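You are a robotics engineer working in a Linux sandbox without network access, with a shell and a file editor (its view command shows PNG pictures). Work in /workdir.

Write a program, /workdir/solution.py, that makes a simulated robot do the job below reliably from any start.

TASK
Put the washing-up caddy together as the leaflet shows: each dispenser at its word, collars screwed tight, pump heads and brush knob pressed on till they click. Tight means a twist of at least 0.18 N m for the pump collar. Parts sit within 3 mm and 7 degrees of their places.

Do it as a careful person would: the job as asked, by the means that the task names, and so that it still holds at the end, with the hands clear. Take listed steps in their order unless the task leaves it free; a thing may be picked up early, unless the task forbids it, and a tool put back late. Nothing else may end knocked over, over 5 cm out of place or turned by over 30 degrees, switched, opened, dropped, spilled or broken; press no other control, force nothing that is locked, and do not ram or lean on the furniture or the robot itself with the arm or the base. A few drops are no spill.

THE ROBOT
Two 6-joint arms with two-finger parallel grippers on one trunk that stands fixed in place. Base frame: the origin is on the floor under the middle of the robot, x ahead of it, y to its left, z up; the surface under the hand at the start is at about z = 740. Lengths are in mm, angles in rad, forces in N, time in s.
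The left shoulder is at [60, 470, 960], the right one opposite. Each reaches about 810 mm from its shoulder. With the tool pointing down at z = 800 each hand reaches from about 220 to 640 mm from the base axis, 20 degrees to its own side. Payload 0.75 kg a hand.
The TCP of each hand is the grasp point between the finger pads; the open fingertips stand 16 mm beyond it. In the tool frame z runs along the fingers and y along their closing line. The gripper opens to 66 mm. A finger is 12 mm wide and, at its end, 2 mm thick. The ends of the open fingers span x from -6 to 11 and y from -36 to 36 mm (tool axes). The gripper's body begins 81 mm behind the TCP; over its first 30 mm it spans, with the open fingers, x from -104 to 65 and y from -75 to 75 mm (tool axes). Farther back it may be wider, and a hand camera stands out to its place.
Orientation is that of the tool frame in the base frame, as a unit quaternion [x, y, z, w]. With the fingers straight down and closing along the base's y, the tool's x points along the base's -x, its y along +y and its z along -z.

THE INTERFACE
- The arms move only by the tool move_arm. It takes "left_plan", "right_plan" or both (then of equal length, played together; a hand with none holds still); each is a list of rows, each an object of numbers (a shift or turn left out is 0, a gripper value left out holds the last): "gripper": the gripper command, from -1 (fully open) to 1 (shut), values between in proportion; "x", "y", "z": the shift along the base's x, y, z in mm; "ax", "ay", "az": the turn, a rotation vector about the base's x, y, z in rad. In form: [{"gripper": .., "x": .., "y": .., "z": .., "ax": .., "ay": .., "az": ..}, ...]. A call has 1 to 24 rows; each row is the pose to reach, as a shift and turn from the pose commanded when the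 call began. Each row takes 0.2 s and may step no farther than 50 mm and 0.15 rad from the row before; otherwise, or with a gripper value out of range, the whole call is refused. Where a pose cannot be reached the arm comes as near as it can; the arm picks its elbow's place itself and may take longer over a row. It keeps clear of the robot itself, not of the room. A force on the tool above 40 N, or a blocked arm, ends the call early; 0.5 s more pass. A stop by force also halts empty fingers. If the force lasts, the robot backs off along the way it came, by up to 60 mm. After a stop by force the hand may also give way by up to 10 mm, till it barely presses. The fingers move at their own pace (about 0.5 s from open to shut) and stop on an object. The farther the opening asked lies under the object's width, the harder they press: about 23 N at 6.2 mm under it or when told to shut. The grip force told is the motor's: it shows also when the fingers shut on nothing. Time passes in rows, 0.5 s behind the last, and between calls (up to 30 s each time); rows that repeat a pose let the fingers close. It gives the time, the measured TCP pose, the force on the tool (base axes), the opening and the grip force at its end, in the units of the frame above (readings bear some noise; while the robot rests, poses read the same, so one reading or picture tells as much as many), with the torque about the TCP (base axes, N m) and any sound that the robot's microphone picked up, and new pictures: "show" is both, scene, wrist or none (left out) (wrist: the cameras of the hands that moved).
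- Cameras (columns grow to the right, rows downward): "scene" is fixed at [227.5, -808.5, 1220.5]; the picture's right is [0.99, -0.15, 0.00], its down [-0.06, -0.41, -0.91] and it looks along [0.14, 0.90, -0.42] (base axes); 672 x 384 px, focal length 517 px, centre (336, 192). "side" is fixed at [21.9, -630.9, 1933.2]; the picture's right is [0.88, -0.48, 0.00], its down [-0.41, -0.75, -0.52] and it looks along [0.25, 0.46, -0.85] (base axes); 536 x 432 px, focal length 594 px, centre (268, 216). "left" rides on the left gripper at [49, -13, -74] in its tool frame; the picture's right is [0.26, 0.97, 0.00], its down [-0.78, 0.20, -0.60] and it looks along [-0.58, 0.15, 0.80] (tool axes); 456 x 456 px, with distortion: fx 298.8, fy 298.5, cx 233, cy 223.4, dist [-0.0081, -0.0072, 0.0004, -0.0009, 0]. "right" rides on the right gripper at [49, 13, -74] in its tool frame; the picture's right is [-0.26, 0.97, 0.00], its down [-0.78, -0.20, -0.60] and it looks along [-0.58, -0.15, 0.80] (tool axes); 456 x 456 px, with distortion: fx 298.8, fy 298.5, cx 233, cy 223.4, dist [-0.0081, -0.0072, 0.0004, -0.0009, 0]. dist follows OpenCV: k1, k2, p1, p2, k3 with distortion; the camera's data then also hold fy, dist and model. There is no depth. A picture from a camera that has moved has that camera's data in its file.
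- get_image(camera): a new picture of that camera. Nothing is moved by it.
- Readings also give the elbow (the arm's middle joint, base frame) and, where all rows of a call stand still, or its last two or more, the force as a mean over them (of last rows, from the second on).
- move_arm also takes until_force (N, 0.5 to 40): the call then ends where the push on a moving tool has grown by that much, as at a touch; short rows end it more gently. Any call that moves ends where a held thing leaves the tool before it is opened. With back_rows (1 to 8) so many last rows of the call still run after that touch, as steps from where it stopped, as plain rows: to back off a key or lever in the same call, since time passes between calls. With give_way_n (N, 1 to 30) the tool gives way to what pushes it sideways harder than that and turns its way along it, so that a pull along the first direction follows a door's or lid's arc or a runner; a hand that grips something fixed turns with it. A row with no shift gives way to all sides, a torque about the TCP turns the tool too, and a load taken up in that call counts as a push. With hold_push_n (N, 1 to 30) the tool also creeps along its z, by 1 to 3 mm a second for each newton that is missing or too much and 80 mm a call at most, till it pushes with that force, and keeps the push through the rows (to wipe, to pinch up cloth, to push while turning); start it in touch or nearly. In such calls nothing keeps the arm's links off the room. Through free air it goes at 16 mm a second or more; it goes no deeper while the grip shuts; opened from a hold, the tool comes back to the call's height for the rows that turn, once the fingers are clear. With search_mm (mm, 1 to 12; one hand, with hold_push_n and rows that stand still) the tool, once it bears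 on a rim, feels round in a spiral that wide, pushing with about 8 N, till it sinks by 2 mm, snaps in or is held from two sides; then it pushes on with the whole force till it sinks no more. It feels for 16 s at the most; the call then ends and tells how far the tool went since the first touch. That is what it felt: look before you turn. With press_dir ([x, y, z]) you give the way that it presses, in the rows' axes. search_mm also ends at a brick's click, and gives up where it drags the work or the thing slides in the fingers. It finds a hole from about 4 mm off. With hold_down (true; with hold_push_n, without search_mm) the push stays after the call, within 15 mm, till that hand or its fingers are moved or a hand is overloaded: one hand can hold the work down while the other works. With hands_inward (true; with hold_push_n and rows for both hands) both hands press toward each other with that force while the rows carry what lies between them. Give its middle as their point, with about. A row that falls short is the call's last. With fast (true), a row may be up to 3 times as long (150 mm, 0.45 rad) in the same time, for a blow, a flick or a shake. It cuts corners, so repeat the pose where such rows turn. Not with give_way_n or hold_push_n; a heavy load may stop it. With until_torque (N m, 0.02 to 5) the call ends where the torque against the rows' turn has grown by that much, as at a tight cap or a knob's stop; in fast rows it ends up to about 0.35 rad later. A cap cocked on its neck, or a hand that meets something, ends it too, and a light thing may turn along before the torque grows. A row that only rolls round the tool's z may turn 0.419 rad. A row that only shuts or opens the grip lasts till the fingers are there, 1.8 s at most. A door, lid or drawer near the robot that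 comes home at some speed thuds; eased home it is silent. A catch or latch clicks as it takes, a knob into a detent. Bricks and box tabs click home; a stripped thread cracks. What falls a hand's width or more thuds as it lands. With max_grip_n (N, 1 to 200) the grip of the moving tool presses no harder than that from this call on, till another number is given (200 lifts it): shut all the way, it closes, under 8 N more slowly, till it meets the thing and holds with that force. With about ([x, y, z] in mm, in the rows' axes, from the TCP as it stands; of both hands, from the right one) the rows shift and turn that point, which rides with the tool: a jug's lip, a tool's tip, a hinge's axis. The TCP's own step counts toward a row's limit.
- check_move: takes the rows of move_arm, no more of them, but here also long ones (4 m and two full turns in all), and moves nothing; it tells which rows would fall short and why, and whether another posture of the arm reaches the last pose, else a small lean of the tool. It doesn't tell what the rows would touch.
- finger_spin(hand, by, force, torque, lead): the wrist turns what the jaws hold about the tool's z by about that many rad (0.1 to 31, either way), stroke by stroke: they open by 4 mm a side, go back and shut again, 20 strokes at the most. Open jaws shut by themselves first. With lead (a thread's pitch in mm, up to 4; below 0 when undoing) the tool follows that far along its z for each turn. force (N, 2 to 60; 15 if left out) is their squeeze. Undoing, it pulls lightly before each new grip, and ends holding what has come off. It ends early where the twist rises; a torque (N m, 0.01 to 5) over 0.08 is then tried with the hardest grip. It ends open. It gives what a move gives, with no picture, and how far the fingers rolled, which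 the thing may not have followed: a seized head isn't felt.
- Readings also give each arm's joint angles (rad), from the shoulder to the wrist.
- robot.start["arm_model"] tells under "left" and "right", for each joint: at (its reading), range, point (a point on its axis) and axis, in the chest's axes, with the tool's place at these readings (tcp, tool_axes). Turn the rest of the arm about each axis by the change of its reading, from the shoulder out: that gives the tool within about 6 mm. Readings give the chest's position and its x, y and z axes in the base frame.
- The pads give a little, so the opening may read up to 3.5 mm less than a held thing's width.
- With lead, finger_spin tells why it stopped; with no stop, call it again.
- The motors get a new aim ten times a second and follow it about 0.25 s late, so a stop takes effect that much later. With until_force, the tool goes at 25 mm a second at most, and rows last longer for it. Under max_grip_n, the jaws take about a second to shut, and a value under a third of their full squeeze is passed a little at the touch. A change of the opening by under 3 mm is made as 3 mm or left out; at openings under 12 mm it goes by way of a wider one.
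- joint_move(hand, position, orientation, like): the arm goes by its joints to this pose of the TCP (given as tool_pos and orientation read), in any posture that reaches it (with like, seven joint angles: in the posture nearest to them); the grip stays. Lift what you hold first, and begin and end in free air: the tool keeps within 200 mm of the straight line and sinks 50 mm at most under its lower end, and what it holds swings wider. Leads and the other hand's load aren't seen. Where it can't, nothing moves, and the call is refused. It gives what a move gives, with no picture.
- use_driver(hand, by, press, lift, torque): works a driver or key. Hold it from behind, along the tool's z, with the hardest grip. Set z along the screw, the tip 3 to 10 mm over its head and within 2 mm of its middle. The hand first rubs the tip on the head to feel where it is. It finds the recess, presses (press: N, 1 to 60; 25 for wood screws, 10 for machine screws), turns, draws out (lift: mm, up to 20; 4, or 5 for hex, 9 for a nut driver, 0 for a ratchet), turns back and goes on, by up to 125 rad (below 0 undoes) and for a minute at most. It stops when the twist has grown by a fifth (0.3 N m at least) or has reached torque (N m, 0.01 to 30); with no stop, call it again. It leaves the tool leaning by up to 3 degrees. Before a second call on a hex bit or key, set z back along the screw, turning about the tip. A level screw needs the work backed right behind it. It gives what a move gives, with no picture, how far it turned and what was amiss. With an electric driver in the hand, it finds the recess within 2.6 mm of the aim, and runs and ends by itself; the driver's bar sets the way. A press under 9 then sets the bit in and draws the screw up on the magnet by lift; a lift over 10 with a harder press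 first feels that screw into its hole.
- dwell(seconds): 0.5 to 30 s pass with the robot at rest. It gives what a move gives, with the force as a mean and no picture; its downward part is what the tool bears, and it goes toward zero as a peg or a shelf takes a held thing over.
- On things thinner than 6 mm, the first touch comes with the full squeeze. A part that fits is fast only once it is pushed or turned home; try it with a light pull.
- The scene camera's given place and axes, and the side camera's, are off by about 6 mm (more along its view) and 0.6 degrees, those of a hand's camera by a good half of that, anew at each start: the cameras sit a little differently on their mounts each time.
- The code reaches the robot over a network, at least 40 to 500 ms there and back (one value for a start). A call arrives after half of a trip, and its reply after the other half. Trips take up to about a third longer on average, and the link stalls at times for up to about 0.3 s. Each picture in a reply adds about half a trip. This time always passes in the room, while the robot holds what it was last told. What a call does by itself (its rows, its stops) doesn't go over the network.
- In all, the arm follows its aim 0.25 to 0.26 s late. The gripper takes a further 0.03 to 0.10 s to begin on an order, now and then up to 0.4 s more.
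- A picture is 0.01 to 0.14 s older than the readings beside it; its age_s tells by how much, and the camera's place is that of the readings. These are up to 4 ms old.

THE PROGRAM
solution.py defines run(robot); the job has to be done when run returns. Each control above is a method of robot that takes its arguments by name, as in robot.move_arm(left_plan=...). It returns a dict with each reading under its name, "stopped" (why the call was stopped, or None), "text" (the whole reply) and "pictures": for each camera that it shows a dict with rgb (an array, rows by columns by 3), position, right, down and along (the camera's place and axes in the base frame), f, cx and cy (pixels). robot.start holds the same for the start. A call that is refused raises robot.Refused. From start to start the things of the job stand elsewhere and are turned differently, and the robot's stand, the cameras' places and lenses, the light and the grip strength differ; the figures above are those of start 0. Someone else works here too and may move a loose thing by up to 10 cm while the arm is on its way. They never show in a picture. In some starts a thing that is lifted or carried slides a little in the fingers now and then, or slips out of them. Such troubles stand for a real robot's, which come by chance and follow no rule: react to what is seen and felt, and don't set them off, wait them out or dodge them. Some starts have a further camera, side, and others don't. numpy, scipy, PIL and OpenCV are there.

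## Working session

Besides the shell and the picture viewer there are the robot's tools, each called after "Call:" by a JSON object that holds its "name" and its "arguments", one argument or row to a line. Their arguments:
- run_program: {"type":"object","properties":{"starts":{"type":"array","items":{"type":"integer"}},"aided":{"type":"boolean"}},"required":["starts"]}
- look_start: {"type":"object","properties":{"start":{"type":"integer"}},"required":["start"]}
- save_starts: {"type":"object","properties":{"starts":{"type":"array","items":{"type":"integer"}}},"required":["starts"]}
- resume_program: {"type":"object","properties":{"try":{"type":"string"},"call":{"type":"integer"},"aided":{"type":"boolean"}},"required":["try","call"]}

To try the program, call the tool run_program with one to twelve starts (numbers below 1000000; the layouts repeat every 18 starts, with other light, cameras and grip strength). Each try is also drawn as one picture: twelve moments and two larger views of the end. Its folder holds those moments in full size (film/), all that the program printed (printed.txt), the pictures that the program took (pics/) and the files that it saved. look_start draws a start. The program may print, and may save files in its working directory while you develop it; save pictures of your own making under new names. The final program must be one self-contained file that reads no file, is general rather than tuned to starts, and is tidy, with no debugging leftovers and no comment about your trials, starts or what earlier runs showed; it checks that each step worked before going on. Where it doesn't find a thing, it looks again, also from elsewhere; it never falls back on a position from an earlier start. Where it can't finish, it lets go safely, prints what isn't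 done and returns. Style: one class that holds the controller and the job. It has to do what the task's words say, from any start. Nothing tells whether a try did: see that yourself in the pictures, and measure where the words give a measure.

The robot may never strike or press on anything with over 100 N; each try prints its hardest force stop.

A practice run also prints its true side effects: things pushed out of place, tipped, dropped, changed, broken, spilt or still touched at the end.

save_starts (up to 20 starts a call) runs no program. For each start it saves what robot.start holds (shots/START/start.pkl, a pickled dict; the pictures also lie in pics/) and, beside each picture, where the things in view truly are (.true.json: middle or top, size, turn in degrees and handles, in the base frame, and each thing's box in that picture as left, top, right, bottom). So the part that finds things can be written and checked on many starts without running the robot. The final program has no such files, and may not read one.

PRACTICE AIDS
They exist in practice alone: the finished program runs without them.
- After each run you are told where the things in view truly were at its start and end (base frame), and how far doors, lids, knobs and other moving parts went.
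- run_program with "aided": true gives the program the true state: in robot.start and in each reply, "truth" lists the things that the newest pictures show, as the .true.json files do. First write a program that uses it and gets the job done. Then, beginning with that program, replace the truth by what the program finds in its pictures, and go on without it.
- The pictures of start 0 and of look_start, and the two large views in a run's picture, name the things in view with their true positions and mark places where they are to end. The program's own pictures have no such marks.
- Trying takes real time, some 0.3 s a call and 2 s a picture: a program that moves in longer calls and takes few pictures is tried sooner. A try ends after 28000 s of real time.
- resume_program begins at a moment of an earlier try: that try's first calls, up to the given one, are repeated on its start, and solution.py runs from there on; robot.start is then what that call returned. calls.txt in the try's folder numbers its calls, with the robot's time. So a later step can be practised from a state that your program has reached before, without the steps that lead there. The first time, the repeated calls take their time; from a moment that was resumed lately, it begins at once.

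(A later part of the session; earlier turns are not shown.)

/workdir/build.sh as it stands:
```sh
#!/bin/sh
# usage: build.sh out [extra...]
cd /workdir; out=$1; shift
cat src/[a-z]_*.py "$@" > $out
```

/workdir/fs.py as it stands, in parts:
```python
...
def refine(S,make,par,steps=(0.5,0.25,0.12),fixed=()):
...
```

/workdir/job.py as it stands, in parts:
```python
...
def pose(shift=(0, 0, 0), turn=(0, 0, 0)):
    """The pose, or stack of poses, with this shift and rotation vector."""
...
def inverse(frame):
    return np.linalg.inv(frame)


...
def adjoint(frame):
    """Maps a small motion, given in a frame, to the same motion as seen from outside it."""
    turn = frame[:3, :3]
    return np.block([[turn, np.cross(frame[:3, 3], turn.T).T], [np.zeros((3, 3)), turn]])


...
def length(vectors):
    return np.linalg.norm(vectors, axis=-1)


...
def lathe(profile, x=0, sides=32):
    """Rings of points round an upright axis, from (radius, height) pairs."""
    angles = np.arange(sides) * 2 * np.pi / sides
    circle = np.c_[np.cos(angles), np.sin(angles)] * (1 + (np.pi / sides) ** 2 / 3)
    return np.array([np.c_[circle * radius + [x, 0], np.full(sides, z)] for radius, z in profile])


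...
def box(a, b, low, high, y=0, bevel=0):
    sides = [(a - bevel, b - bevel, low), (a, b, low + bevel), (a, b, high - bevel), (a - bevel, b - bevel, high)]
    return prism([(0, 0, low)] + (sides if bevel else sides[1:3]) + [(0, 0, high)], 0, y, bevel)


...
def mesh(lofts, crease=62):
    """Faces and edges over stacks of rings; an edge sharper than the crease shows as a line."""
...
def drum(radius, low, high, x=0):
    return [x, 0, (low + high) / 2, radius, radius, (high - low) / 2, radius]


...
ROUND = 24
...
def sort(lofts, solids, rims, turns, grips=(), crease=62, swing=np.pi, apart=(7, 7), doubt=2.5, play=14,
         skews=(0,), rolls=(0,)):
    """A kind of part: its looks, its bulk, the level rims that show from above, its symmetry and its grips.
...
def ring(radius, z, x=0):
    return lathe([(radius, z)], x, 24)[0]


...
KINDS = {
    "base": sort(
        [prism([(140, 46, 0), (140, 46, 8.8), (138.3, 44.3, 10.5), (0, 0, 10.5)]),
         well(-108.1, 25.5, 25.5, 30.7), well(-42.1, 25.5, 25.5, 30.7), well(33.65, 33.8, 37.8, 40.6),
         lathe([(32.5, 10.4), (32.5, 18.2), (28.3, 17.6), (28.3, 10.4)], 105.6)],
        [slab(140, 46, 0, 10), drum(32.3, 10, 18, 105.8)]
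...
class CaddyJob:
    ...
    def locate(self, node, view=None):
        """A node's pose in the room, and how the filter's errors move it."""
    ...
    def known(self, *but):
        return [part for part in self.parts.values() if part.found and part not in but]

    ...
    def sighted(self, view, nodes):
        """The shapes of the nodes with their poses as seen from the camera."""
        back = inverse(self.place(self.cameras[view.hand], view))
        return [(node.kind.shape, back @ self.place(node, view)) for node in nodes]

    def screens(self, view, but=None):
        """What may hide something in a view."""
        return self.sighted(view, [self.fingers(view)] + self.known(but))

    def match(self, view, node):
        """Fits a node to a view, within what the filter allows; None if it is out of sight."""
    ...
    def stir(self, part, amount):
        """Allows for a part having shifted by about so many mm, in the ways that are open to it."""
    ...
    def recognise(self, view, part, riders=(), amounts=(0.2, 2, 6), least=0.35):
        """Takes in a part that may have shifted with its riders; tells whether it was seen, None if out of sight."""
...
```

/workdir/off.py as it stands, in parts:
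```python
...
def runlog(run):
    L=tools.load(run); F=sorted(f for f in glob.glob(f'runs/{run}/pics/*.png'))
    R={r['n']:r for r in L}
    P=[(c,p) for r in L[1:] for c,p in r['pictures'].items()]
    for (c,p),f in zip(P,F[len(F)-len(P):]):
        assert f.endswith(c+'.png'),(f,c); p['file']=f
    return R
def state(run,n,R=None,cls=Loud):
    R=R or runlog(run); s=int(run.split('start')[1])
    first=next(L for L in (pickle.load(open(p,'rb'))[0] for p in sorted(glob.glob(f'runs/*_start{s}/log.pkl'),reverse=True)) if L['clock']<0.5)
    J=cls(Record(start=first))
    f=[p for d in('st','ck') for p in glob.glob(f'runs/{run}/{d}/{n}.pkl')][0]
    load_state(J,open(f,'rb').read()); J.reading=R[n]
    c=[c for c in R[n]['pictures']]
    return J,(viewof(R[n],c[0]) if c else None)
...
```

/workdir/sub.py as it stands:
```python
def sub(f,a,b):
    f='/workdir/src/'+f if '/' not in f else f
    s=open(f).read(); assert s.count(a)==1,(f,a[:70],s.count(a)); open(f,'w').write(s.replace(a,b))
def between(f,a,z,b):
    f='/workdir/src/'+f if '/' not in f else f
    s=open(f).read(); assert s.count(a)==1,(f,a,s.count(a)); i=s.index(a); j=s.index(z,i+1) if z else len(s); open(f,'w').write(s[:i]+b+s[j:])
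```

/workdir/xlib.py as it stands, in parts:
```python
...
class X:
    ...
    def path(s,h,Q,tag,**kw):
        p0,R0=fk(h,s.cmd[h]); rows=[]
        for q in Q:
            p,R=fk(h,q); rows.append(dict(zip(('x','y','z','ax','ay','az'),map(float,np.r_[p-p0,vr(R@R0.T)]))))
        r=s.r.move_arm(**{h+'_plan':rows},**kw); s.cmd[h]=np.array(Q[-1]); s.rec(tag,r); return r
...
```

View /workdir/v/a.png

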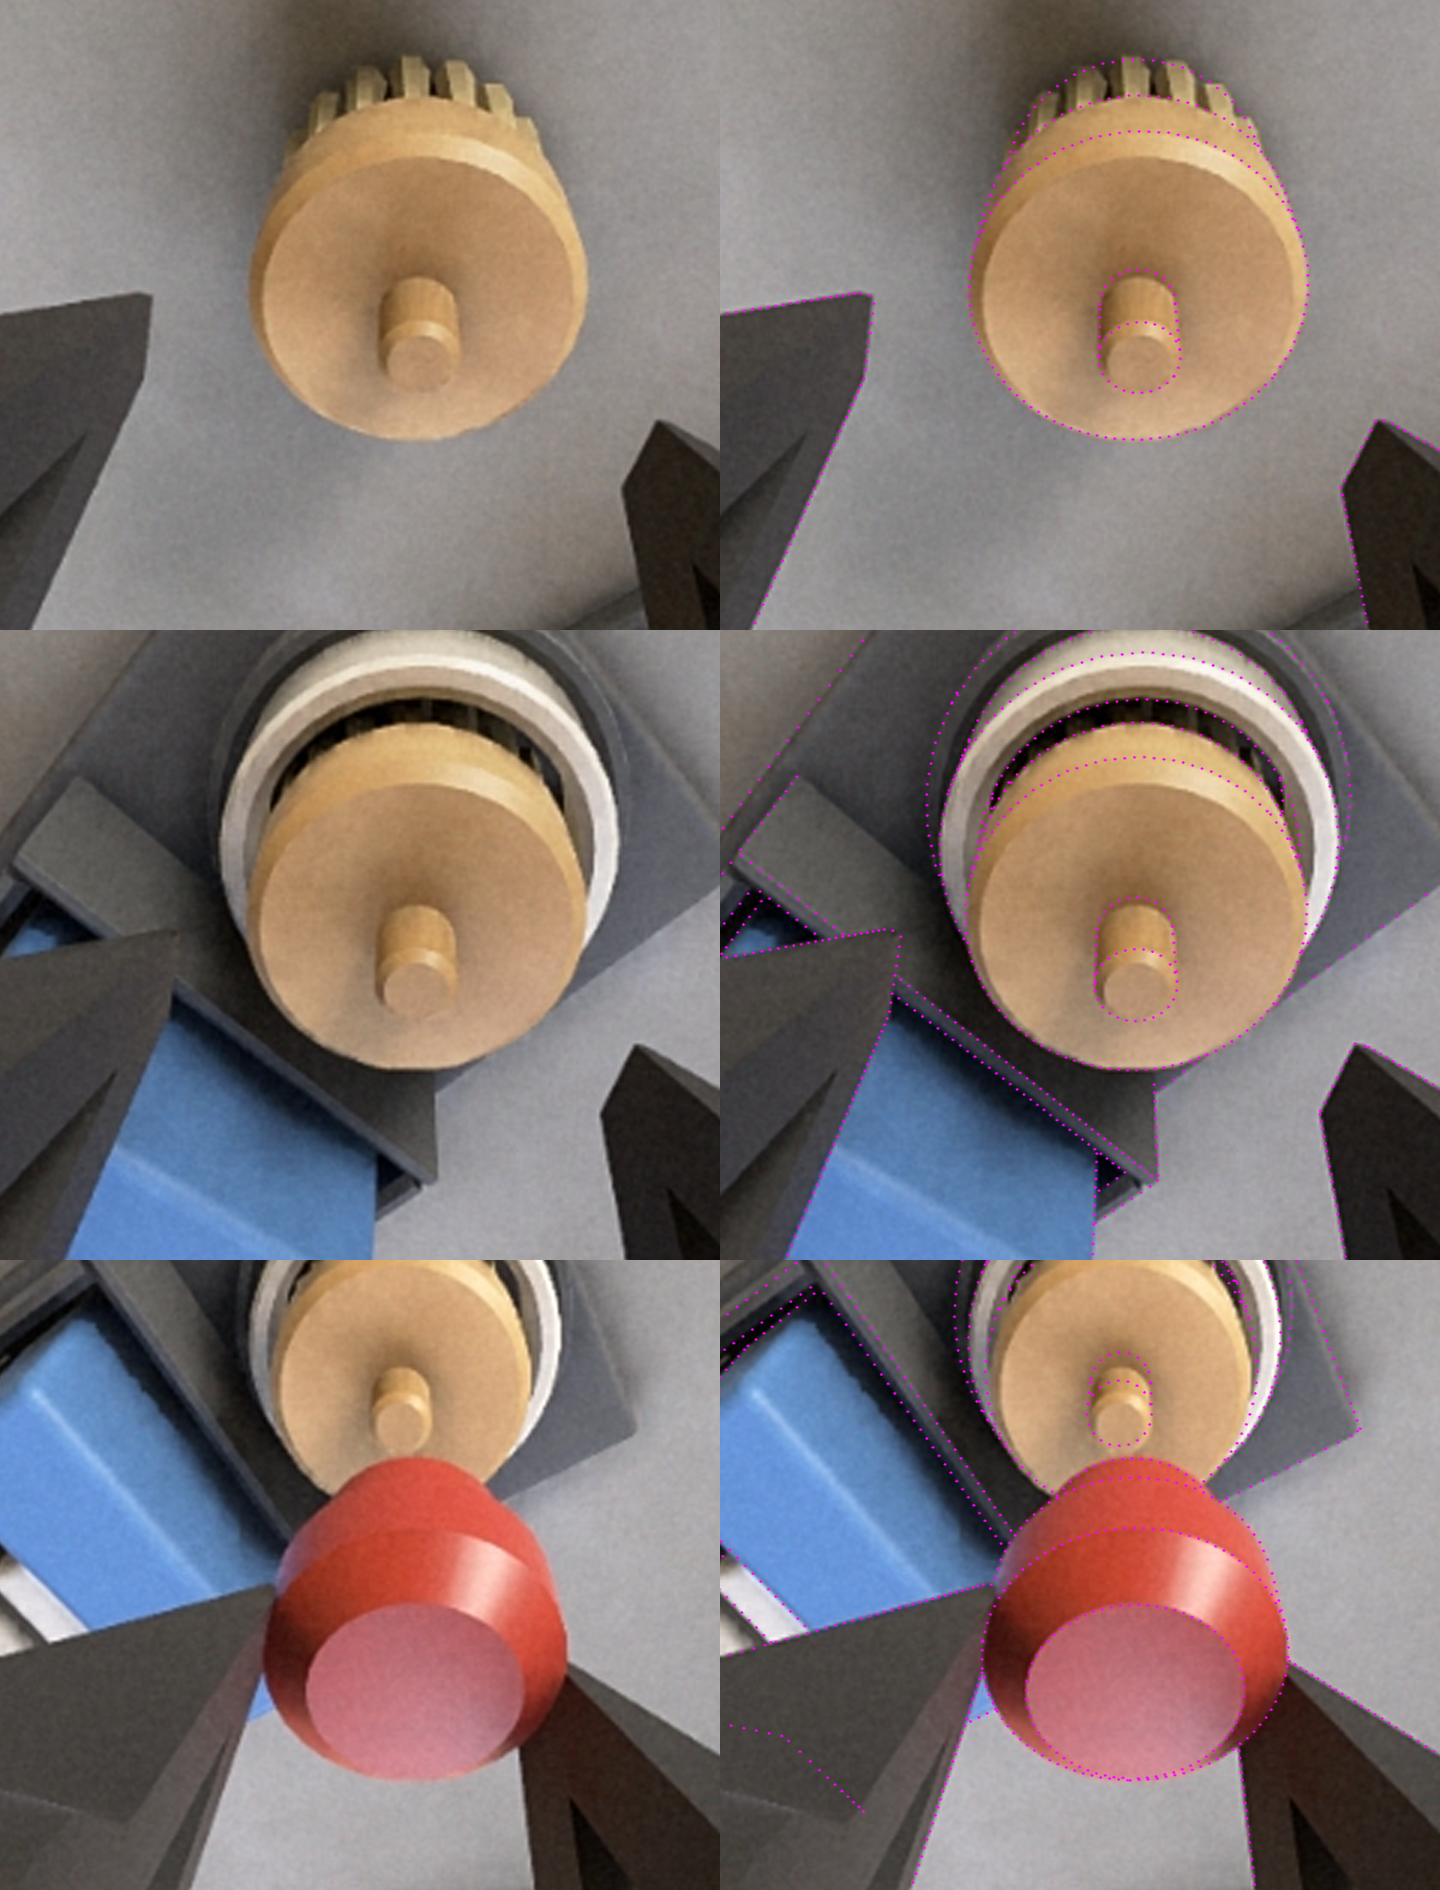

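```bash
cd /workdir && export OMP_NUM_THREADS=1 OPENBLAS_NUM_THREADS=1 && python - <<'E'
from sub import *
between('src/b_shapes.py','''    "dish": sort(''','''    "knob": sort(''','''    "dish": sort([lathe([(0, 0), (28, 0), (28, 23), (27, 24), (24.5, 24), (22.7, 22.5), (22.7, 5), (0, 5)])],
                 [drum(28, 0, 24)], [ring(28, 24), ring(22.7, 24)], ROUND, [((0, 0, 19), 56, "")]),
    "brush": sort(
        [lathe([(0, 0), (20.6, 0), (20.6, 22), (22, 22), (22, 34), (20, 36), (5, 36), (5, 46.8), (3.8, 48), (0, 48)])],
        [drum(20.6, 0, 21), drum(22, 21, 36), drum(5, 36, 48)], [ring(22, 35), ring(4.9, 48)], ROUND,
        [((0, 0, 31), 44, "")], crease=40),
''')
E
./build.sh job.py; cat > t24.py <<'E'
from fs import *
runs=['028_start0','028_start1','028_start3','028_start7','028_start12']
def G(kind,maxd,least,lo=0,hi=700):
    import fs
    out=[]
    for run in runs:
        R=runlog(run)
        for n in sorted(int(os.path.basename(f)[:-4]) for f in glob.glob(f'runs/{run}/st/*.pkl')):
            if not lo<n<hi: continue
            J,v=state(run,n,R,Quiet)
            ps=[p for p in J.known() if p.kind is KINDS[kind] and length(J.sighted(v,[p])[0][1][:3,3])<maxd]
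            for p in ps:
                if p.name=='brush' and p.rest is not None and abs(p.rest[2,3]-6.7)<.1: p.rest=pose([0,0,5]); p.frame=p.rest.copy()
                if J.recognise(v,p):
                    J.stir(p,1.5); f=J.match(v,p)
                    if f and f.count>=least and f.quality>0.45:
                        frame,own=J.locate(p,v); sl=adjoint(inverse(frame))@(own-J.locate(J.cameras[v.hand],v)[1])
                        out.append(Record(v=v,frame=J.sighted(v,[p])[0][1],screens=J.screens(v,p),spread=sl@J.spread@sl.T+np.diag([.1]*3+[1e-5]*3)))
    return out[::max(1,len(out)//36)]
for kind in sys.argv[1:]:
  print(kind)
  if kind=='brush':
    S=G('brush',200,70,450,660)
    mk=lambda cr:lambda rb,h0,h1,r,r1,h2,rp,h3,r3,top:mesh([lathe([(0,0),(rb,0),(rb,h0),(r,h0),(r,h1),(r1,h2),(rp,h2),(rp,h3),(r3,top),(0,top)])],cr)
    p=dict(rb=20.6,h0=22,h1=34,r=22,r1=20,h2=36,rp=5,h3=46.8,r3=3.8,top=48); refine(S,mk(35),p,fixed=('h2',))
  if kind=='dish':
    S=G('dish',200,70,400,660)
    mk=lambda cr:lambda r,h1,r1,top,r2,ri,h2,fl:mesh([lathe([(0,0),(r,0),(r,h1),(r1,top),(r2,top),(ri,h2),(ri,fl),(0,fl)])],cr)
    p=dict(r=28,h1=23,r1=27,top=24,r2=24.5,ri=22.7,h2=22.5,fl=5)
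    for cr in (62,30): refine(S,mk(cr),p,fixed=('top',))
  if kind=='knob':
    S=G('knob',200,70,400,660)
    mk=lambda cr:lambda r0,h0,h1,r,h2,r2,top:mesh([lathe([(0,0),(r0,0),(r0,h0),(r,h1),(r,h2),(r2,top),(0,top)])],cr)
    refine(S,mk(30),dict(r0=11.3,h0=15.3,h1=15.8,r=16,h2=26.8,r2=10.95,top=32),fixed=('top',))
  if kind=='bar':
    S=G('bar',200,100,400,660)
    for cr in (62,30): refine(S,lambda a,b,h,bv:mesh([box(a,b,0,h,0,bv)],cr),dict(a=12.5,b=35,h=54,bv=2.2))
  if kind=='head':
    S=G('head',170,70,300,470)
    refine(S,lambda r,h1,r1,w,l,z0,z1,bv:mesh([lathe([(0,0),(r,0),(r,h1),(r1,20),(0,20)],sides=24),box(w,l,z0,z1,-21.5,bv)],50),dict(r=10.4,h1=18.6,r1=9.35,w=3.65,l=13,z0=14,z1=19.1,bv=.8))
E
(timeout 570 python t24.py brush knob head > v/g.txt 2>&1 &) ; sleep 3; timeout 570 python t24.py dish bar; sleep 20; cat v/g.txt
```

```text
dish
49 views 0.7866736063008278
0.806 {'r': 28, 'h1': 23, 'r1': 26.5, 'top': 24, 'r2': 24.5, 'ri': 22.7, 'h2': 22.0, 'fl': 5.5}
0.809 {'r': 28, 'h1': 23, 'r1': 26.5, 'top': 24, 'r2': 24.5, 'ri': 22.7, 'h2': 21.5, 'fl': 5.5}
0.822 {'r': 28, 'h1': 23, 'r1': 26.5, 'top': 24, 'r2': 24.5, 'ri': 22.82, 'h2': 21.62, 'fl': 5.14}
49 views 0.6950446846651839
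0.72 {'r': 28, 'h1': 23, 'r1': 27, 'top': 24, 'r2': 24.5, 'ri': 22.7, 'h2': 22.0, 'fl': 5}
0.764 {'r': 27.75, 'h1': 22.75, 'r1': 26.75, 'top': 24, 'r2': 24.5, 'ri': 22.7, 'h2': 22.0, 'fl': 5.25}
0.766 {'r': 27.75, 'h1': 22.87, 'r1': 26.75, 'top': 24, 'r2': 24.5, 'ri': 22.7, 'h2': 22.12, 'fl': 5.25}
bar
39 views 0.815795374812238
0.819 {'a': 12.5, 'b': 35.5, 'h': 53.5, 'bv': 2.2}
0.82 {'a': 12.5, 'b': 35.5, 'h': 53.5, 'bv': 1.95}
0.823 {'a': 12.5, 'b': 35.38, 'h': 53.5, 'bv': 1.95}
39 views 0.5388914543789831
0.541 {'a': 12.5, 'b': 35, 'h': 53.5, 'bv': 2.2}
0.544 {'a': 12.5, 'b': 35.25, 'h': 53.75, 'bv': 2.2}
0.551 {'a': 12.5, 'b': 35.25, 'h': 53.75, 'bv': 2.08}
brush
56 views 0.6972426101750225
0.732 {'rb': 21.1, 'h0': 20.5, 'h1': 34, 'r': 22, 'r1': 20, 'h2': 36, 'rp': 5, 'h3': 46.8, 'r3': 3.8, 'top': 48}
0.732 {'rb': 21.1, 'h0': 20.5, 'h1': 34, 'r': 22, 'r1': 20, 'h2': 36, 'rp': 5, 'h3': 46.8, 'r3': 3.8, 'top': 48}
0.737 {'rb': 21.22, 'h0': 20.5, 'h1': 33.88, 'r': 22, 'r1': 20, 'h2': 36, 'rp': 5, 'h3': 46.68, 'r3': 3.8, 'top': 48}
knob
35 views 0.7468058106023904
0.793 {'r0': 11.8, 'h0': 15.8, 'h1': 15.3, 'r': 16, 'h2': 26.8, 'r2': 10.95, 'top': 32}
0.796 {'r0': 11.8, 'h0': 16.05, 'h1': 15.3, 'r': 16, 'h2': 26.8, 'r2': 11.2, 'top': 32}
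0.81 {'r0': 11.8, 'h0': 15.93, 'h1': 15.3, 'r': 16, 'h2': 26.8, 'r2': 11.08, 'top': 32}
head
39 views 0.7414756441508129
0.778 {'r': 10.4, 'h1': 18.6, 'r1': 8.85, 'w': 3.65, 'l': 13, 'z0': 13.0, 'z1': 19.1, 'bv': 0.8}
0.798 {'r': 10.4, 'h1': 18.35, 'r1': 8.85, 'w': 3.65, 'l': 12.5, 'z0': 12.75, 'z1': 19.1, 'bv': 0.8}
0.799 {'r': 10.4, 'h1': 18.47, 'r1': 8.85, 'w': 3.65, 'l': 12.5, 'z0': 12.75, 'z1': 19.1, 'bv': 0.8}
```

```bash
cd /workdir && wc -l src/*.py && cat build.sh && cat src/a_geometry.py src/b_shapes.py
```

```text
  183 src/a_geometry.py
  284 src/b_shapes.py
  212 src/c_pictures.py
  308 src/d_sense.py
  161 src/e_move.py
  178 src/f_plan.py
   91 src/g_look.py
  301 src/h_handle.py
 1718 total
#!/bin/sh
# usage: build.sh out [extra...]
cd /workdir; out=$1; shift
cat src/[a-z]_*.py "$@" > $out
"""Puts the washing-up caddy together as its leaflet shows.

The outlines of the parts are fitted to the pictures of the hand cameras. One Kalman filter
holds the places of all parts and the errors of both arms, so every look also calibrates the
arm that takes it. Lengths are in mm, angles in rad; a pose is a 4 x 4 matrix.
"""
from contextlib import contextmanager
from functools import lru_cache
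from types import SimpleNamespace as Record

import cv2
import numpy as np
from scipy.spatial.transform import Rotation

cv2.setNumThreads(1)

TABLE = 740.0
HANDS = ("left", "right")
OTHER = {"left": "right", "right": "left"}
SIDE = {"left": 1, "right": -1}


# ---------------------------------------------------------------- poses

def pose(shift=(0, 0, 0), turn=(0, 0, 0)):
    """The pose, or stack of poses, with this shift and rotation vector."""
    shift, turn = np.broadcast_arrays(np.asarray(shift, float), np.asarray(turn, float))
    out = np.tile(np.eye(4), shift.shape[:-1] + (1, 1))
    matrices = Rotation.from_rotvec(turn.reshape(-1, 3).copy()).as_matrix()
    out[..., :3, :3] = matrices.reshape(shift.shape + (3,))
    out[..., :3, 3] = shift
    return out


def spin(axis, angle):
    """A turn, or stack of turns, about the x (0), y (1) or z (2) axis."""
    out = np.tile(np.eye(4), np.shape(angle) + (1, 1))
    i, j = (axis + 1) % 3, (axis + 2) % 3
    out[..., i, i] = out[..., j, j] = np.cos(angle)
    out[..., j, i], out[..., i, j] = np.sin(angle), -np.sin(angle)
    return out


def twist(step):
    return pose(step[..., :3], step[..., 3:])


def untwist(frame):
    return np.r_[frame[:3, 3], Rotation.from_matrix(frame[:3, :3]).as_rotvec()]


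def inverse(frame):
    return np.linalg.inv(frame)


def carry(frame, points):
    """Points, given in a frame, as seen from outside it."""
    points = np.asarray(points, float)
    if frame.ndim == 2:
        return points @ frame[:3, :3].T + frame[:3, 3]
    return points @ frame[..., :3, :3].swapaxes(-1, -2) + frame[..., None, :3, 3]


def adjoint(frame):
    """Maps a small motion, given in a frame, to the same motion as seen from outside it."""
    turn = frame[:3, :3]
    return np.block([[turn, np.cross(frame[:3, 3], turn.T).T], [np.zeros((3, 3)), turn]])


def raised(frame, height):
    return pose([0, 0, height]) @ frame


def heading(frame):
    return np.arctan2(frame[1, 0], frame[0, 0])


def azimuth_of(tool):
    return np.arctan2(-tool[0, 1], tool[1, 1])


def lean(frame):
    return np.arccos(np.clip(frame[2, 2], -1, 1))


def upright(frame, height=TABLE):
    return pose([frame[0, 3], frame[1, 3], height], [0, 0, heading(frame)])


def length(vectors):
    return np.linalg.norm(vectors, axis=-1)


def unit(vectors):
    return vectors / np.maximum(length(vectors), 1e-9)[..., None]


def wrap(angle, period=2 * np.pi):
    return (angle + period / 2) % period - period / 2


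def pointing(place, azimuth, tilt=0):
    """A tool pose: fingers down, camera looking toward the azimuth, fingertips tilted that way."""
    return pose(place) @ spin(2, azimuth) @ spin(1, np.pi - tilt)


# ---------------------------------------------------------------- the arms

SHOULDER = {hand: np.array([60.0, 470.0 * SIDE[hand], 960.0]) for hand in HANDS}
UPPER_ARM, FOREARM, TOOL = np.array([59.55, 0, 300.0]), 300.0, 199.8
JOINTS = [0, 1, 3, 4, 5, 6]
JOINT_LOW = np.array([-3.0, -1.7, 0.42, -2.0, 0.1, -2.95])
JOINT_HIGH = np.array([3.0, 1.215, 2.9, 2.0, 2.1, 2.95])
JOINT_MARGIN = np.array([0.06, 0.025, 0.06, 0.06, 0.06, 0.06])
FRICTION = np.array([2.7, 13.0, 8.0, 1.7, 2.3, 4.5]) / 1000
STIFFNESS = np.array([300, 320, 350, 60, 100, 10]) * 1000.0
LINKS = pose([[0, 0, 0], [0, 0, 0], UPPER_ARM, [0, 0, FOREARM], [0, 0, 0], [0, 0, 0], [0, 0, TOOL]])
AXES = (2, 1, 1, 2, 1, 2)


def senses(hand):
    return np.array([-SIDE[hand] if axis == 2 else 1 for axis in AXES])


def chain(hand, joints):
    """The frames of the six joints and of the tool."""
    frames, frame = [], pose(SHOULDER[hand])
    for link, axis, angle in zip(LINKS, AXES, np.moveaxis(joints * senses(hand), -1, 0)):
        frame = frame @ link @ spin(axis, angle)
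        frames.append(frame)
    return frames + [frame @ LINKS[6]]


def forward(hand, joints):
    return chain(hand, joints)[-1]


def jacobian(hand, joints, point):
    """How each joint shifts a point that rides on the tool, and how it turns the tool."""
    frames = chain(hand, joints)
    axes = np.array([frame[:3, axis] for frame, axis in zip(frames, AXES)]) * senses(hand)[:, None]
    return np.c_[np.cross(axes, [point - frame[:3, 3] for frame in frames[:6]]), axes].T


def backward(hand, tool):
    """The joints for a tool pose or a stack of them; NaN where it is out of reach."""
    wrist = tool[..., :3, 3] - TOOL * tool[..., :3, 2] - SHOULDER[hand]
    upper, crook = length(UPPER_ARM), np.arctan2(UPPER_ARM[0], UPPER_ARM[2])
    cosine = (length(wrist) ** 2 - upper ** 2 - FOREARM ** 2) / (2 * upper * FOREARM)
    bend = np.where(abs(cosine) <= 1, np.arccos(np.clip(cosine, -1, 1)), np.nan)
    waist = np.arctan2(wrist[..., 1], wrist[..., 0])
    shoulder = (np.arctan2(length(wrist[..., :2]), wrist[..., 2]) - crook
                - np.arctan2(FOREARM * np.sin(bend), upper + FOREARM * np.cos(bend)))
    rest = spin(1, -shoulder - bend - crook) @ spin(2, -waist) @ tool
    joints = [waist, shoulder, bend + crook, np.arctan2(rest[..., 1, 2], rest[..., 0, 2]),
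              np.arccos(np.clip(rest[..., 2, 2], -1, 1)), np.arctan2(rest[..., 2, 1], -rest[..., 2, 0])]
    return np.stack(joints, -1) * senses(hand)


def read_joints(hand, reading):
    """The joint angles, refined by the finer readings of the tool and the elbow."""
    joints = np.array(reading[hand + "_joint angles"])[JOINTS]
    frames = chain(hand, joints)
    tool, elbow = frames[6], frames[2][:3, 3]
    turn = Rotation.from_quat(reading[hand + "_orientation"]) * Rotation.from_matrix(tool[:3, :3]).inv()
    slopes = np.vstack([jacobian(hand, joints, tool[:3, 3]),
                        jacobian(hand, joints, elbow)[:3] * [1, 1, 0, 0, 0, 0], np.eye(6)])
    misses = np.r_[reading[hand + "_tool_pos"] - tool[:3, 3], turn.as_rotvec(),
                   reading[hand + "_elbow"] - elbow, np.zeros(6)]
    noise = np.repeat([0.07, 0.0006, 0.3, 0.0006], [3, 3, 3, 6])
    return joints + np.linalg.lstsq(slopes / noise[:, None], misses / noise, rcond=None)[0]


def sag(hand, joints):
    """How far the joints sink from their aim under the arm's weight."""
    frames = chain(hand, joints)
    ahead = frames[0][..., :2, 0]
    elbow, wrist = (((frames[i][..., :2, 3] - SHOULDER[hand][:2]) * ahead).sum(-1) for i in (2, 3))
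    out = np.zeros(np.shape(joints))
    out[..., 1], out[..., 2], out[..., 4] = 4.2e-5 * elbow + 2.4e-5 * wrist, 1e-5 * (wrist - elbow), 0.005
    return out


# ---------------------------------------------------------------- shapes

def lathe(profile, x=0, sides=32):
    """Rings of points round an upright axis, from (radius, height) pairs."""
    angles = np.arange(sides) * 2 * np.pi / sides
    circle = np.c_[np.cos(angles), np.sin(angles)] * (1 + (np.pi / sides) ** 2 / 3)
    return np.array([np.c_[circle * radius + [x, 0], np.full(sides, z)] for radius, z in profile])


def prism(profile, x=0, y=0, bevel=0):
    """Rectangular rings of points, from (half length, half width, height) triples."""
    rings = []
    for a, b, z in profile:
        cut = min(bevel, a, b)
        half = np.array([(a, b - cut), (a - cut, b), (cut - a, b), (-a, b - cut)] if bevel else [(a, b), (-a, b)])
        rings.append(np.c_[np.r_[half, -half] + [x, y], np.full(2 * len(half), z)])
    return np.array(rings)


def box(a, b, low, high, y=0, bevel=0):
    sides = [(a - bevel, b - bevel, low), (a, b, low + bevel), (a, b, high - bevel), (a - bevel, b - bevel, high)]
    return prism([(0, 0, low)] + (sides if bevel else sides[1:3]) + [(0, 0, high)], 0, y, bevel)


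def well(x, a, b, top):
    rim = [(4.1, 10.4), (4.1, top), (0, top - 2), (0, 10.4)]
    return prism([(a + out, b + out, z) for out, z in rim], x)


def mesh(lofts, crease=62):
    """Faces and edges over stacks of rings; an edge sharper than the crease shows as a line."""
    corners, faces, edges, sides = [], [], [], []
    for loft in lofts:
        rings, count = loft.shape[:2]
        first_corner, first_face = sum(map(len, corners)), sum(map(len, faces))
        ring, place = np.mgrid[:rings - 1, :count]
        here, beside = ring * count + place, ring * count + (place + 1) % count
        corners.append(loft.reshape(-1, 3))
        faces.append(first_corner + np.dstack([here, beside, beside + count, here + count]).reshape(-1, 4))
        edges.append(first_corner + np.r_[np.dstack([beside, beside + count]),
                                          np.dstack([here, beside])[1:]].reshape(-1, 2))
        sides.append(first_face + np.r_[np.dstack([here, beside]),
                                        np.dstack([here, here - count])[1:]].reshape(-1, 2))
    corners, faces, edges, sides = map(np.concatenate, (corners, faces, edges, sides))
    quads, ends = corners[faces], corners[edges]
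    spans = np.cross(quads[:, 2] - quads[:, 0], quads[:, 3] - quads[:, 1])
    normals = unit(spans)
    fold = (normals[sides[:, 0]] * normals[sides[:, 1]]).sum(1)
    real = (fold < 0.9999) & (length(normals[sides]).min(1) > 0.5) & (length(ends[:, 0] - ends[:, 1]) > 1e-3)
    middle = (corners.min(0) + corners.max(0)) / 2
    return Record(quads=quads, normals=normals, levels=(normals * quads.mean(1)).sum(1), ends=ends[real],
                  sides=sides[real], sharp=fold[real] < np.cos(np.radians(crease)), areas=length(spans) / 2,
                  middle=middle, radius=length(corners - middle).max())


def outline(shape, eye, step):
    """Points and directions along the edges that face the eye, about one step of angle apart."""
    facing = (shape.normals @ eye > shape.levels)[shape.sides].sum(1)
    start, end = shape.ends[(facing == 1) | ((facing == 2) & shape.sharp)].swapaxes(0, 1)
    sight = (start + end) / 2 - eye
    spans = length(np.cross(end - start, sight)) / length(sight) ** 2
    passed = np.cumsum(spans)
    marks = np.arange(step / 2, spans.sum(), step)
    edge = np.searchsorted(passed[:-1], marks)
    along = (end - start)[edge]
    return end[edge] - along * ((passed[edge] - marks) / spans[edge])[:, None], unit(along)


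def hides(shape, frame, points):
    """Which of the points a shape hides; all is given as seen from the camera."""
    hidden = np.zeros(len(points), bool)
    near = length(np.cross(unit(points), carry(frame, shape.middle))) < shape.radius
    if near.any():
        back = inverse(frame)
        eye, local = back[:3, 3], carry(back, points[near])
        front = shape.normals @ eye > shape.levels
        behind = local @ shape.normals[front].T < shape.levels[front] - 0.3
        quads = shape.quads[front] - eye
        for wall in np.cross(quads, np.roll(quads, -1, 1)).swapaxes(0, 1):
            behind &= (local - eye) @ wall.T <= 1e-3
        hidden[near] = behind.any(1)
    return hidden


def slab(a, b, low, high, x=0, y=0):
    """A box to keep clear of: middle, half sizes and the radius of its upright edges."""
    return [x, y, (low + high) / 2, a, b, (high - low) / 2, 0]


def drum(radius, low, high, x=0):
    return [x, 0, (low + high) / 2, radius, radius, (high - low) / 2, radius]


def walls(x, a, b, top):
    return [solid for sign in (-1, 1) for solid in (slab(2, b + 4, 10, top, x + sign * (a + 2)),
                                                    slab(a + 4, 2, 10, top, x, sign * (b + 2)))]


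def gaps(solids, points):
    """The distance of each point from the nearest of the solids; below zero inside."""
    over = abs(points[..., None, :] - solids[:, :3]) - solids[:, 3:6]
    flat = over[..., :2] + solids[:, 6:]
    across = length(np.maximum(flat, 0)) + np.minimum(flat.max(-1), 0) - solids[:, 6]
    outside = np.hypot(np.maximum(across, 0), np.maximum(over[..., 2], 0))
    return (outside + np.minimum(np.maximum(across, over[..., 2]), 0)).min(-1)


def skin(solids, step):
    """Points spread over the surfaces of the solids."""
    points = []
    for solid in np.array(solids, float):
        axes = [np.linspace(-1, 1, int(np.ceil(2 * half / step)) + 1) for half in solid[3:6]]
        grid = np.stack(np.meshgrid(*axes), -1).reshape(-1, 3)
        grid = grid[abs(grid).max(1) == 1]
        if solid[6]:
            grid[:, :2] = unit(grid[:, :2]) * abs(grid[:, :2]).max(1, keepdims=True)
        points.append(solid[:3] + grid * solid[3:6])
    return np.concatenate(points)


def finger_loft(sign):
    sections = [(0, 0, 18, 18, -80), (-22, 22, 9.5, 29, -80), (-22, 33.4, 7.6, 29, -61),
                (-22.8, 33.4, 6.7, 28.2, -51.7), (-20.75, 19.2, 5.3, 25.2, -37.9),
                (-1.73, 8.23, 0.1, 1.76, 16), (3, 3, 1, 1, 16)]
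    loft = np.array([[(near, outer, z), (far, outer, z), (far, inner, z), (near, inner, z)]
                     for far, near, inner, outer, z in sections])
    return loft[:, ::sign] * [1, sign, 1]


@lru_cache(64)
def finger_pair(opening):
    return Record(shape=mesh([finger_loft(sign) + [0, sign * opening / 2, 0] for sign in (1, -1)], 180))


FINGER_SKIN = np.concatenate([np.linspace(finger_loft(1)[5], finger_loft(1)[4], 10).reshape(-1, 3),
                              np.linspace(finger_loft(1)[3], finger_loft(1)[1], 4).reshape(-1, 3), [[3, 1.8, 16]]])
GRIPPER = np.array([slab(30, 75, -118, -81), slab(30, 26, -150, -92, -74), slab(14, 24, -92, -65, 51),
                    slab(34, 32, -235, -118)])
GRIPPER_SKIN = skin(GRIPPER, 22)
PAD = np.array([3.0, 0, 8])
ROUND = 24
NOTCH = 2 * np.pi / ROUND
NOTCHES = spin(2, np.arange(ROUND) * NOTCH)
TILTS = np.radians(np.arange(-30, 66, 5))


def hand_skin(opening):
    """Points on the gripper, and the room that each needs round it."""
    finger = FINGER_SKIN + [0, opening / 2, 0]
    return np.r_[finger, finger * [1, -1, 1], GRIPPER_SKIN], np.repeat([0, 7], [2 * len(finger), len(GRIPPER_SKIN)])


def sort(lofts, solids, rims, turns, grips=(), crease=62, swing=np.pi, apart=(7, 7), doubt=2.5, play=14,
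         skews=(0,), rolls=(0,)):
    """A kind of part: its looks, its bulk, the level rims that show from above, its symmetry and its grips.

    A grip is (point, width, closing); it closes along the part's x or y axis, or any way. The
    grasps are the tool's poses on the part, by slant, grip, azimuth and tilt. In all slants but
    the first the fingers, wider than the part by the play, meet it skewed or rolled by some
    notches, and turn it square as they close.
    """
    solids = np.array(solids, float)
    towers = solids + np.array([0, 0, -100, 0, 0, 100, 0])
    slants = [(skew, roll) for skew in skews for roll in rolls]
    grasps = np.zeros((len(slants), len(grips), ROUND, len(TILTS), 4, 4))
    handicaps = np.full(grasps.shape[:4], np.inf)
    for slant, grip in np.ndindex(grasps.shape[:2]):
        (skew, roll), (point, width, closing) = slants[slant], grips[grip]
        level = pose(point) @ NOTCHES[:, None] @ spin(2, skew * NOTCH) @ spin(0, roll * NOTCH)
        grasps[slant, grip] = level @ pointing([0, 0, 0], 0, TILTS) @ pose(-PAD)
        square = (abs(NOTCHES[:, "xyz".find(closing), 1]) > 0.999) | (not closing)
        points, padding = hand_skin(min(width + play, 66))
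        free = (gaps(towers, carry(grasps[slant, grip, square], points)) - padding).min(-1) > 2
        handicaps[slant, grip, square] = np.where(free, 0.7 * abs(skew) + 2 * abs(roll), np.inf)
    return Record(shape=mesh(lofts, crease), solids=solids, towers=towers, skin=skin(solids, 14), rims=rims,
                  turns=turns, swing=swing / turns, apart=apart, doubt=doubt, play=play,
                  grasps=grasps, handicaps=handicaps, widths=[grip[1] for grip in grips])


def ring(radius, z, x=0):
    return lathe([(radius, z)], x, 24)[0]


def frame_of(a, b, z, x=0, y=0):
    return prism([(a, b, z)], x, y)[0]


GRID_BARS = np.linspace(-34.6, 34.6, 8)
KINDS = {
    "base": sort(
        [prism([(140, 46, 0), (140, 46, 8.8), (138.3, 44.3, 10.5), (0, 0, 10.5)]),
         well(-108.1, 25.5, 25.5, 30.7), well(-42.1, 25.5, 25.5, 30.7), well(33.65, 33.8, 37.8, 40.6),
         lathe([(32.5, 10.4), (32.5, 18.2), (28.3, 17.6), (28.3, 10.4)], 105.6)],
        [slab(140, 46, 0, 10), drum(32.3, 10, 18, 105.8)]
        + walls(-108, 25.6, 25.6, 31) + walls(-42, 25.6, 25.6, 31) + walls(33.7, 33.8, 37.8, 41),
        [frame_of(139.5, 45.7, 10), frame_of(28, 28, 31, -108), frame_of(28, 28, 31, -42),
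         frame_of(36, 40, 41, 33.7), ring(30, 18, 106)], 1, crease=50),
    "leaflet": sort(
        [carry(spin(1, 0.5), box(0.3, 210, 0, 298))],
        [slab(30, 215, 0, z + 20, 0.55 * z + 29) for z in range(0, 260, 20)],
        [np.array([[0, -210, 1], [0, 210, 1]])], 1, swing=0.3, apart=(7, 61), doubt=35),
    "block": sort([box(27.8, 59.8, 0, 72)], [slab(28, 60, 0, 72)], [frame_of(28, 60, 72)], 2),
    "bottle": sort(
        [box(25, 25, 0, 90.4, bevel=3.1), lathe([(12, 90.4), (12, 107), (11, 108), (9.4, 108), (9.4, 90.5)])],
        [slab(25, 25, 0, 90.5), drum(12, 90, 108)], [frame_of(24, 24, 90), ring(9, 108), ring(12, 108)], 4,
        [((0, 0, 103.5), 24, ""), ((0, 0, 80), 50, "x"), ((0, 0, 80), 50, "y")]),
    "pump": sort(
        [lathe([(0, -98), (2.3, -98), (2.3, -34), (8, -34), (8, 0), (11.4, 0), (11.4, 3.1), (5.8, 3.1),
                (5.8, 36), (4.8, 37), (0, 37)], sides=24)],
        [drum(2.3, -98, -34), drum(8, -34, 0), drum(11.4, 0, 3), drum(5.8, 3, 37)],
        [ring(5.7, 37), ring(11.4, 3)], ROUND, [((0, 0, 24), 12, ""), ((0, 0, -20), 16, "")], crease=40),
    "collar": sort([lathe([(0, 0), (16, 0), (16, 15.7), (15.05, 17), (6.6, 17), (6.6, 16.9)])],
                   [drum(16, 0, 17)], [ring(15, 17), ring(6.6, 17), ring(6.6, 17)], ROUND, [((0, 0, 11), 32, "")],
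                   crease=50),
    "head": sort(
        [lathe([(0, 0), (10.4, 0), (10.4, 18.6), (9.35, 20), (0, 20)], sides=24), box(3.65, 13, 14, 19.1, -21.5, 0.8)],
        [drum(10.3, 0, 20), slab(3.7, 13, 14, 19, 0, -21.5)], [ring(10, 19), frame_of(3.6, 12, 19, 0, -22.5)], 1,
        [((0, 0, 12), 21, "")], crease=50),
    "grid": sort(
        [box(33.1, 2.6, 0, 6.1, y, 0.6) for y in GRID_BARS]
        + [prism([(33, 37, 0), (0, 0, 0)]), box(1.9, 35.8, 5, 42.5, 0, 0.6), box(4.95, 13.8, 41.1, 55.9, 0, 1.2)],
        [slab(33, 37, 0, 5.6), slab(2, 35.5, 5, 42), slab(5, 14, 41, 56)],
        [frame_of(33, 2.6, 5, 0, y) for y in GRID_BARS] + [frame_of(5, 14, 56), frame_of(2, 35, 42)], 2,
        [((0, 0, 51), 10, "x"), ((0, 0, 52), 27.6, "y")], doubt=5),
    "bar": sort([box(12.5, 35, 0, 54, bevel=2.2)], [slab(12.5, 35, 0, 54)], [frame_of(12, 34.5, 53)], 2,
                [((0, y, 47), 25, "x") for y in (-24, 0, 24)], play=36, skews=(0, -1, 1, -2, 2), rolls=(0, -1, 1)),
    "dish": sort([lathe([(0, 0), (28, 0), (28, 23), (27, 24), (24.5, 24), (22.7, 22.5), (22.7, 5), (0, 5)])],
                 [drum(28, 0, 24)], [ring(28, 24), ring(22.7, 24)], ROUND, [((0, 0, 19), 56, "")]),
    "brush": sort(
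        [lathe([(0, 0), (20.6, 0), (20.6, 22), (22, 22), (22, 34), (20, 36), (5, 36), (5, 46.8), (3.8, 48), (0, 48)])],
        [drum(20.6, 0, 21), drum(22, 21, 36), drum(5, 36, 48)], [ring(22, 35), ring(4.9, 48)], ROUND,
        [((0, 0, 31), 44, "")], crease=40),
    "knob": sort([lathe([(0, 0), (11.3, 0), (11.3, 15.3), (16, 15.8), (16, 26.8), (10.95, 32), (0, 32)])],
                 [drum(11.3, 0, 15), drum(16, 15, 32)], [ring(11, 32), ring(16, 27)], ROUND,
                 [((0, 0, 26), 32, "")], crease=30, play=18, rolls=(0, -1, 1)),
}

# Each part's kind, and its lightness, redness and blueness compared with the table.
PARTS = {
    "base": ("base", -0.55, -0.02, 0.04),
    "leaflet": ("leaflet", 0.25, 0.06, -0.12),
    "pump block": ("block", 0, 0.17, -0.21),
    "DISH dispenser": ("bottle", -0.25, -0.27, -0.29),
    "HANDS dispenser": ("bottle", 0.18, 0.07, -0.13),
    "soap": ("bar", -0.06, -0.28, 0.31),
    "brush": ("brush", 0.03, 0.16, -0.24),
    "knob": ("knob", -0.48, 0.55, -0.09),
    "grid": ("grid", 0.05, 0.02, -0.01),
    "dish": ("dish", 0.09, 0.02, -0.02),
    "pumice": ("bar", 0.15, 0.02, -0.04),
    "first head": ("head", -0.6, 0, 0.02),
    "second head": ("head", -0.6, 0, 0.02),
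    "first collar": ("collar", -0.08, 0.03, -0.04),
    "second collar": ("collar", -0.08, 0.03, -0.04),
    "first pump": ("pump", 0.08, 0.02, -0.02),
    "second pump": ("pump", 0.08, 0.02, -0.02),
}


def step(part, host, seat, mouths, finish=None, play=8):
    """A part goes to a seat on its host.

    On the way down it has to be aimed at each of the mouths: (its height over the seat, the
    level on the part that enters there). The fingers let go of it with the play.
    """
    return Record(part=part, host=host, seat=pose(seat), mouths=mouths, finish=finish, play=play)


STEPS = [
    step("DISH dispenser", "base", (-108.1, 0, 10.3), [(21, 0)]),
    step("HANDS dispenser", "base", (-42.1, 0, 10.3), [(21, 0)]),
    step("first pump", "DISH dispenser", (0, 0, 108), [(98, -98), (34, -34)]),
    step("second pump", "HANDS dispenser", (0, 0, 108), [(98, -98), (34, -34)]),
    step("first collar", "first pump", (0, 0, -4.4), [(41, 8), (24, 17)], "screw"),
    step("second collar", "second pump", (0, 0, -4.4), [(41, 8), (24, 17)], "screw"),
    step("first head", "first pump", (0, 0, 27), [(10, 0)], "press"),
    step("second head", "second pump", (0, 0, 27), [(10, 0)], "press"),
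    step("grid", "base", (33.65, 0, 10.3), [(31, 0)]),
    step("pumice", "base", (14.6, 0, 15.9), [(50, 0), (6, 0)], play=6),
    step("soap", "base", (52.7, 0, 15.9), [(50, 0), (6, 0)], play=6),
    step("dish", "base", (105.6, 0, 10.3), [(8, 0)]),
    step("brush", "dish", (0, 0, 6.7), [(17, 0)]),
    step("knob", "brush", (0, 0, 34.7), [(13, 0)], "press"),
]
```

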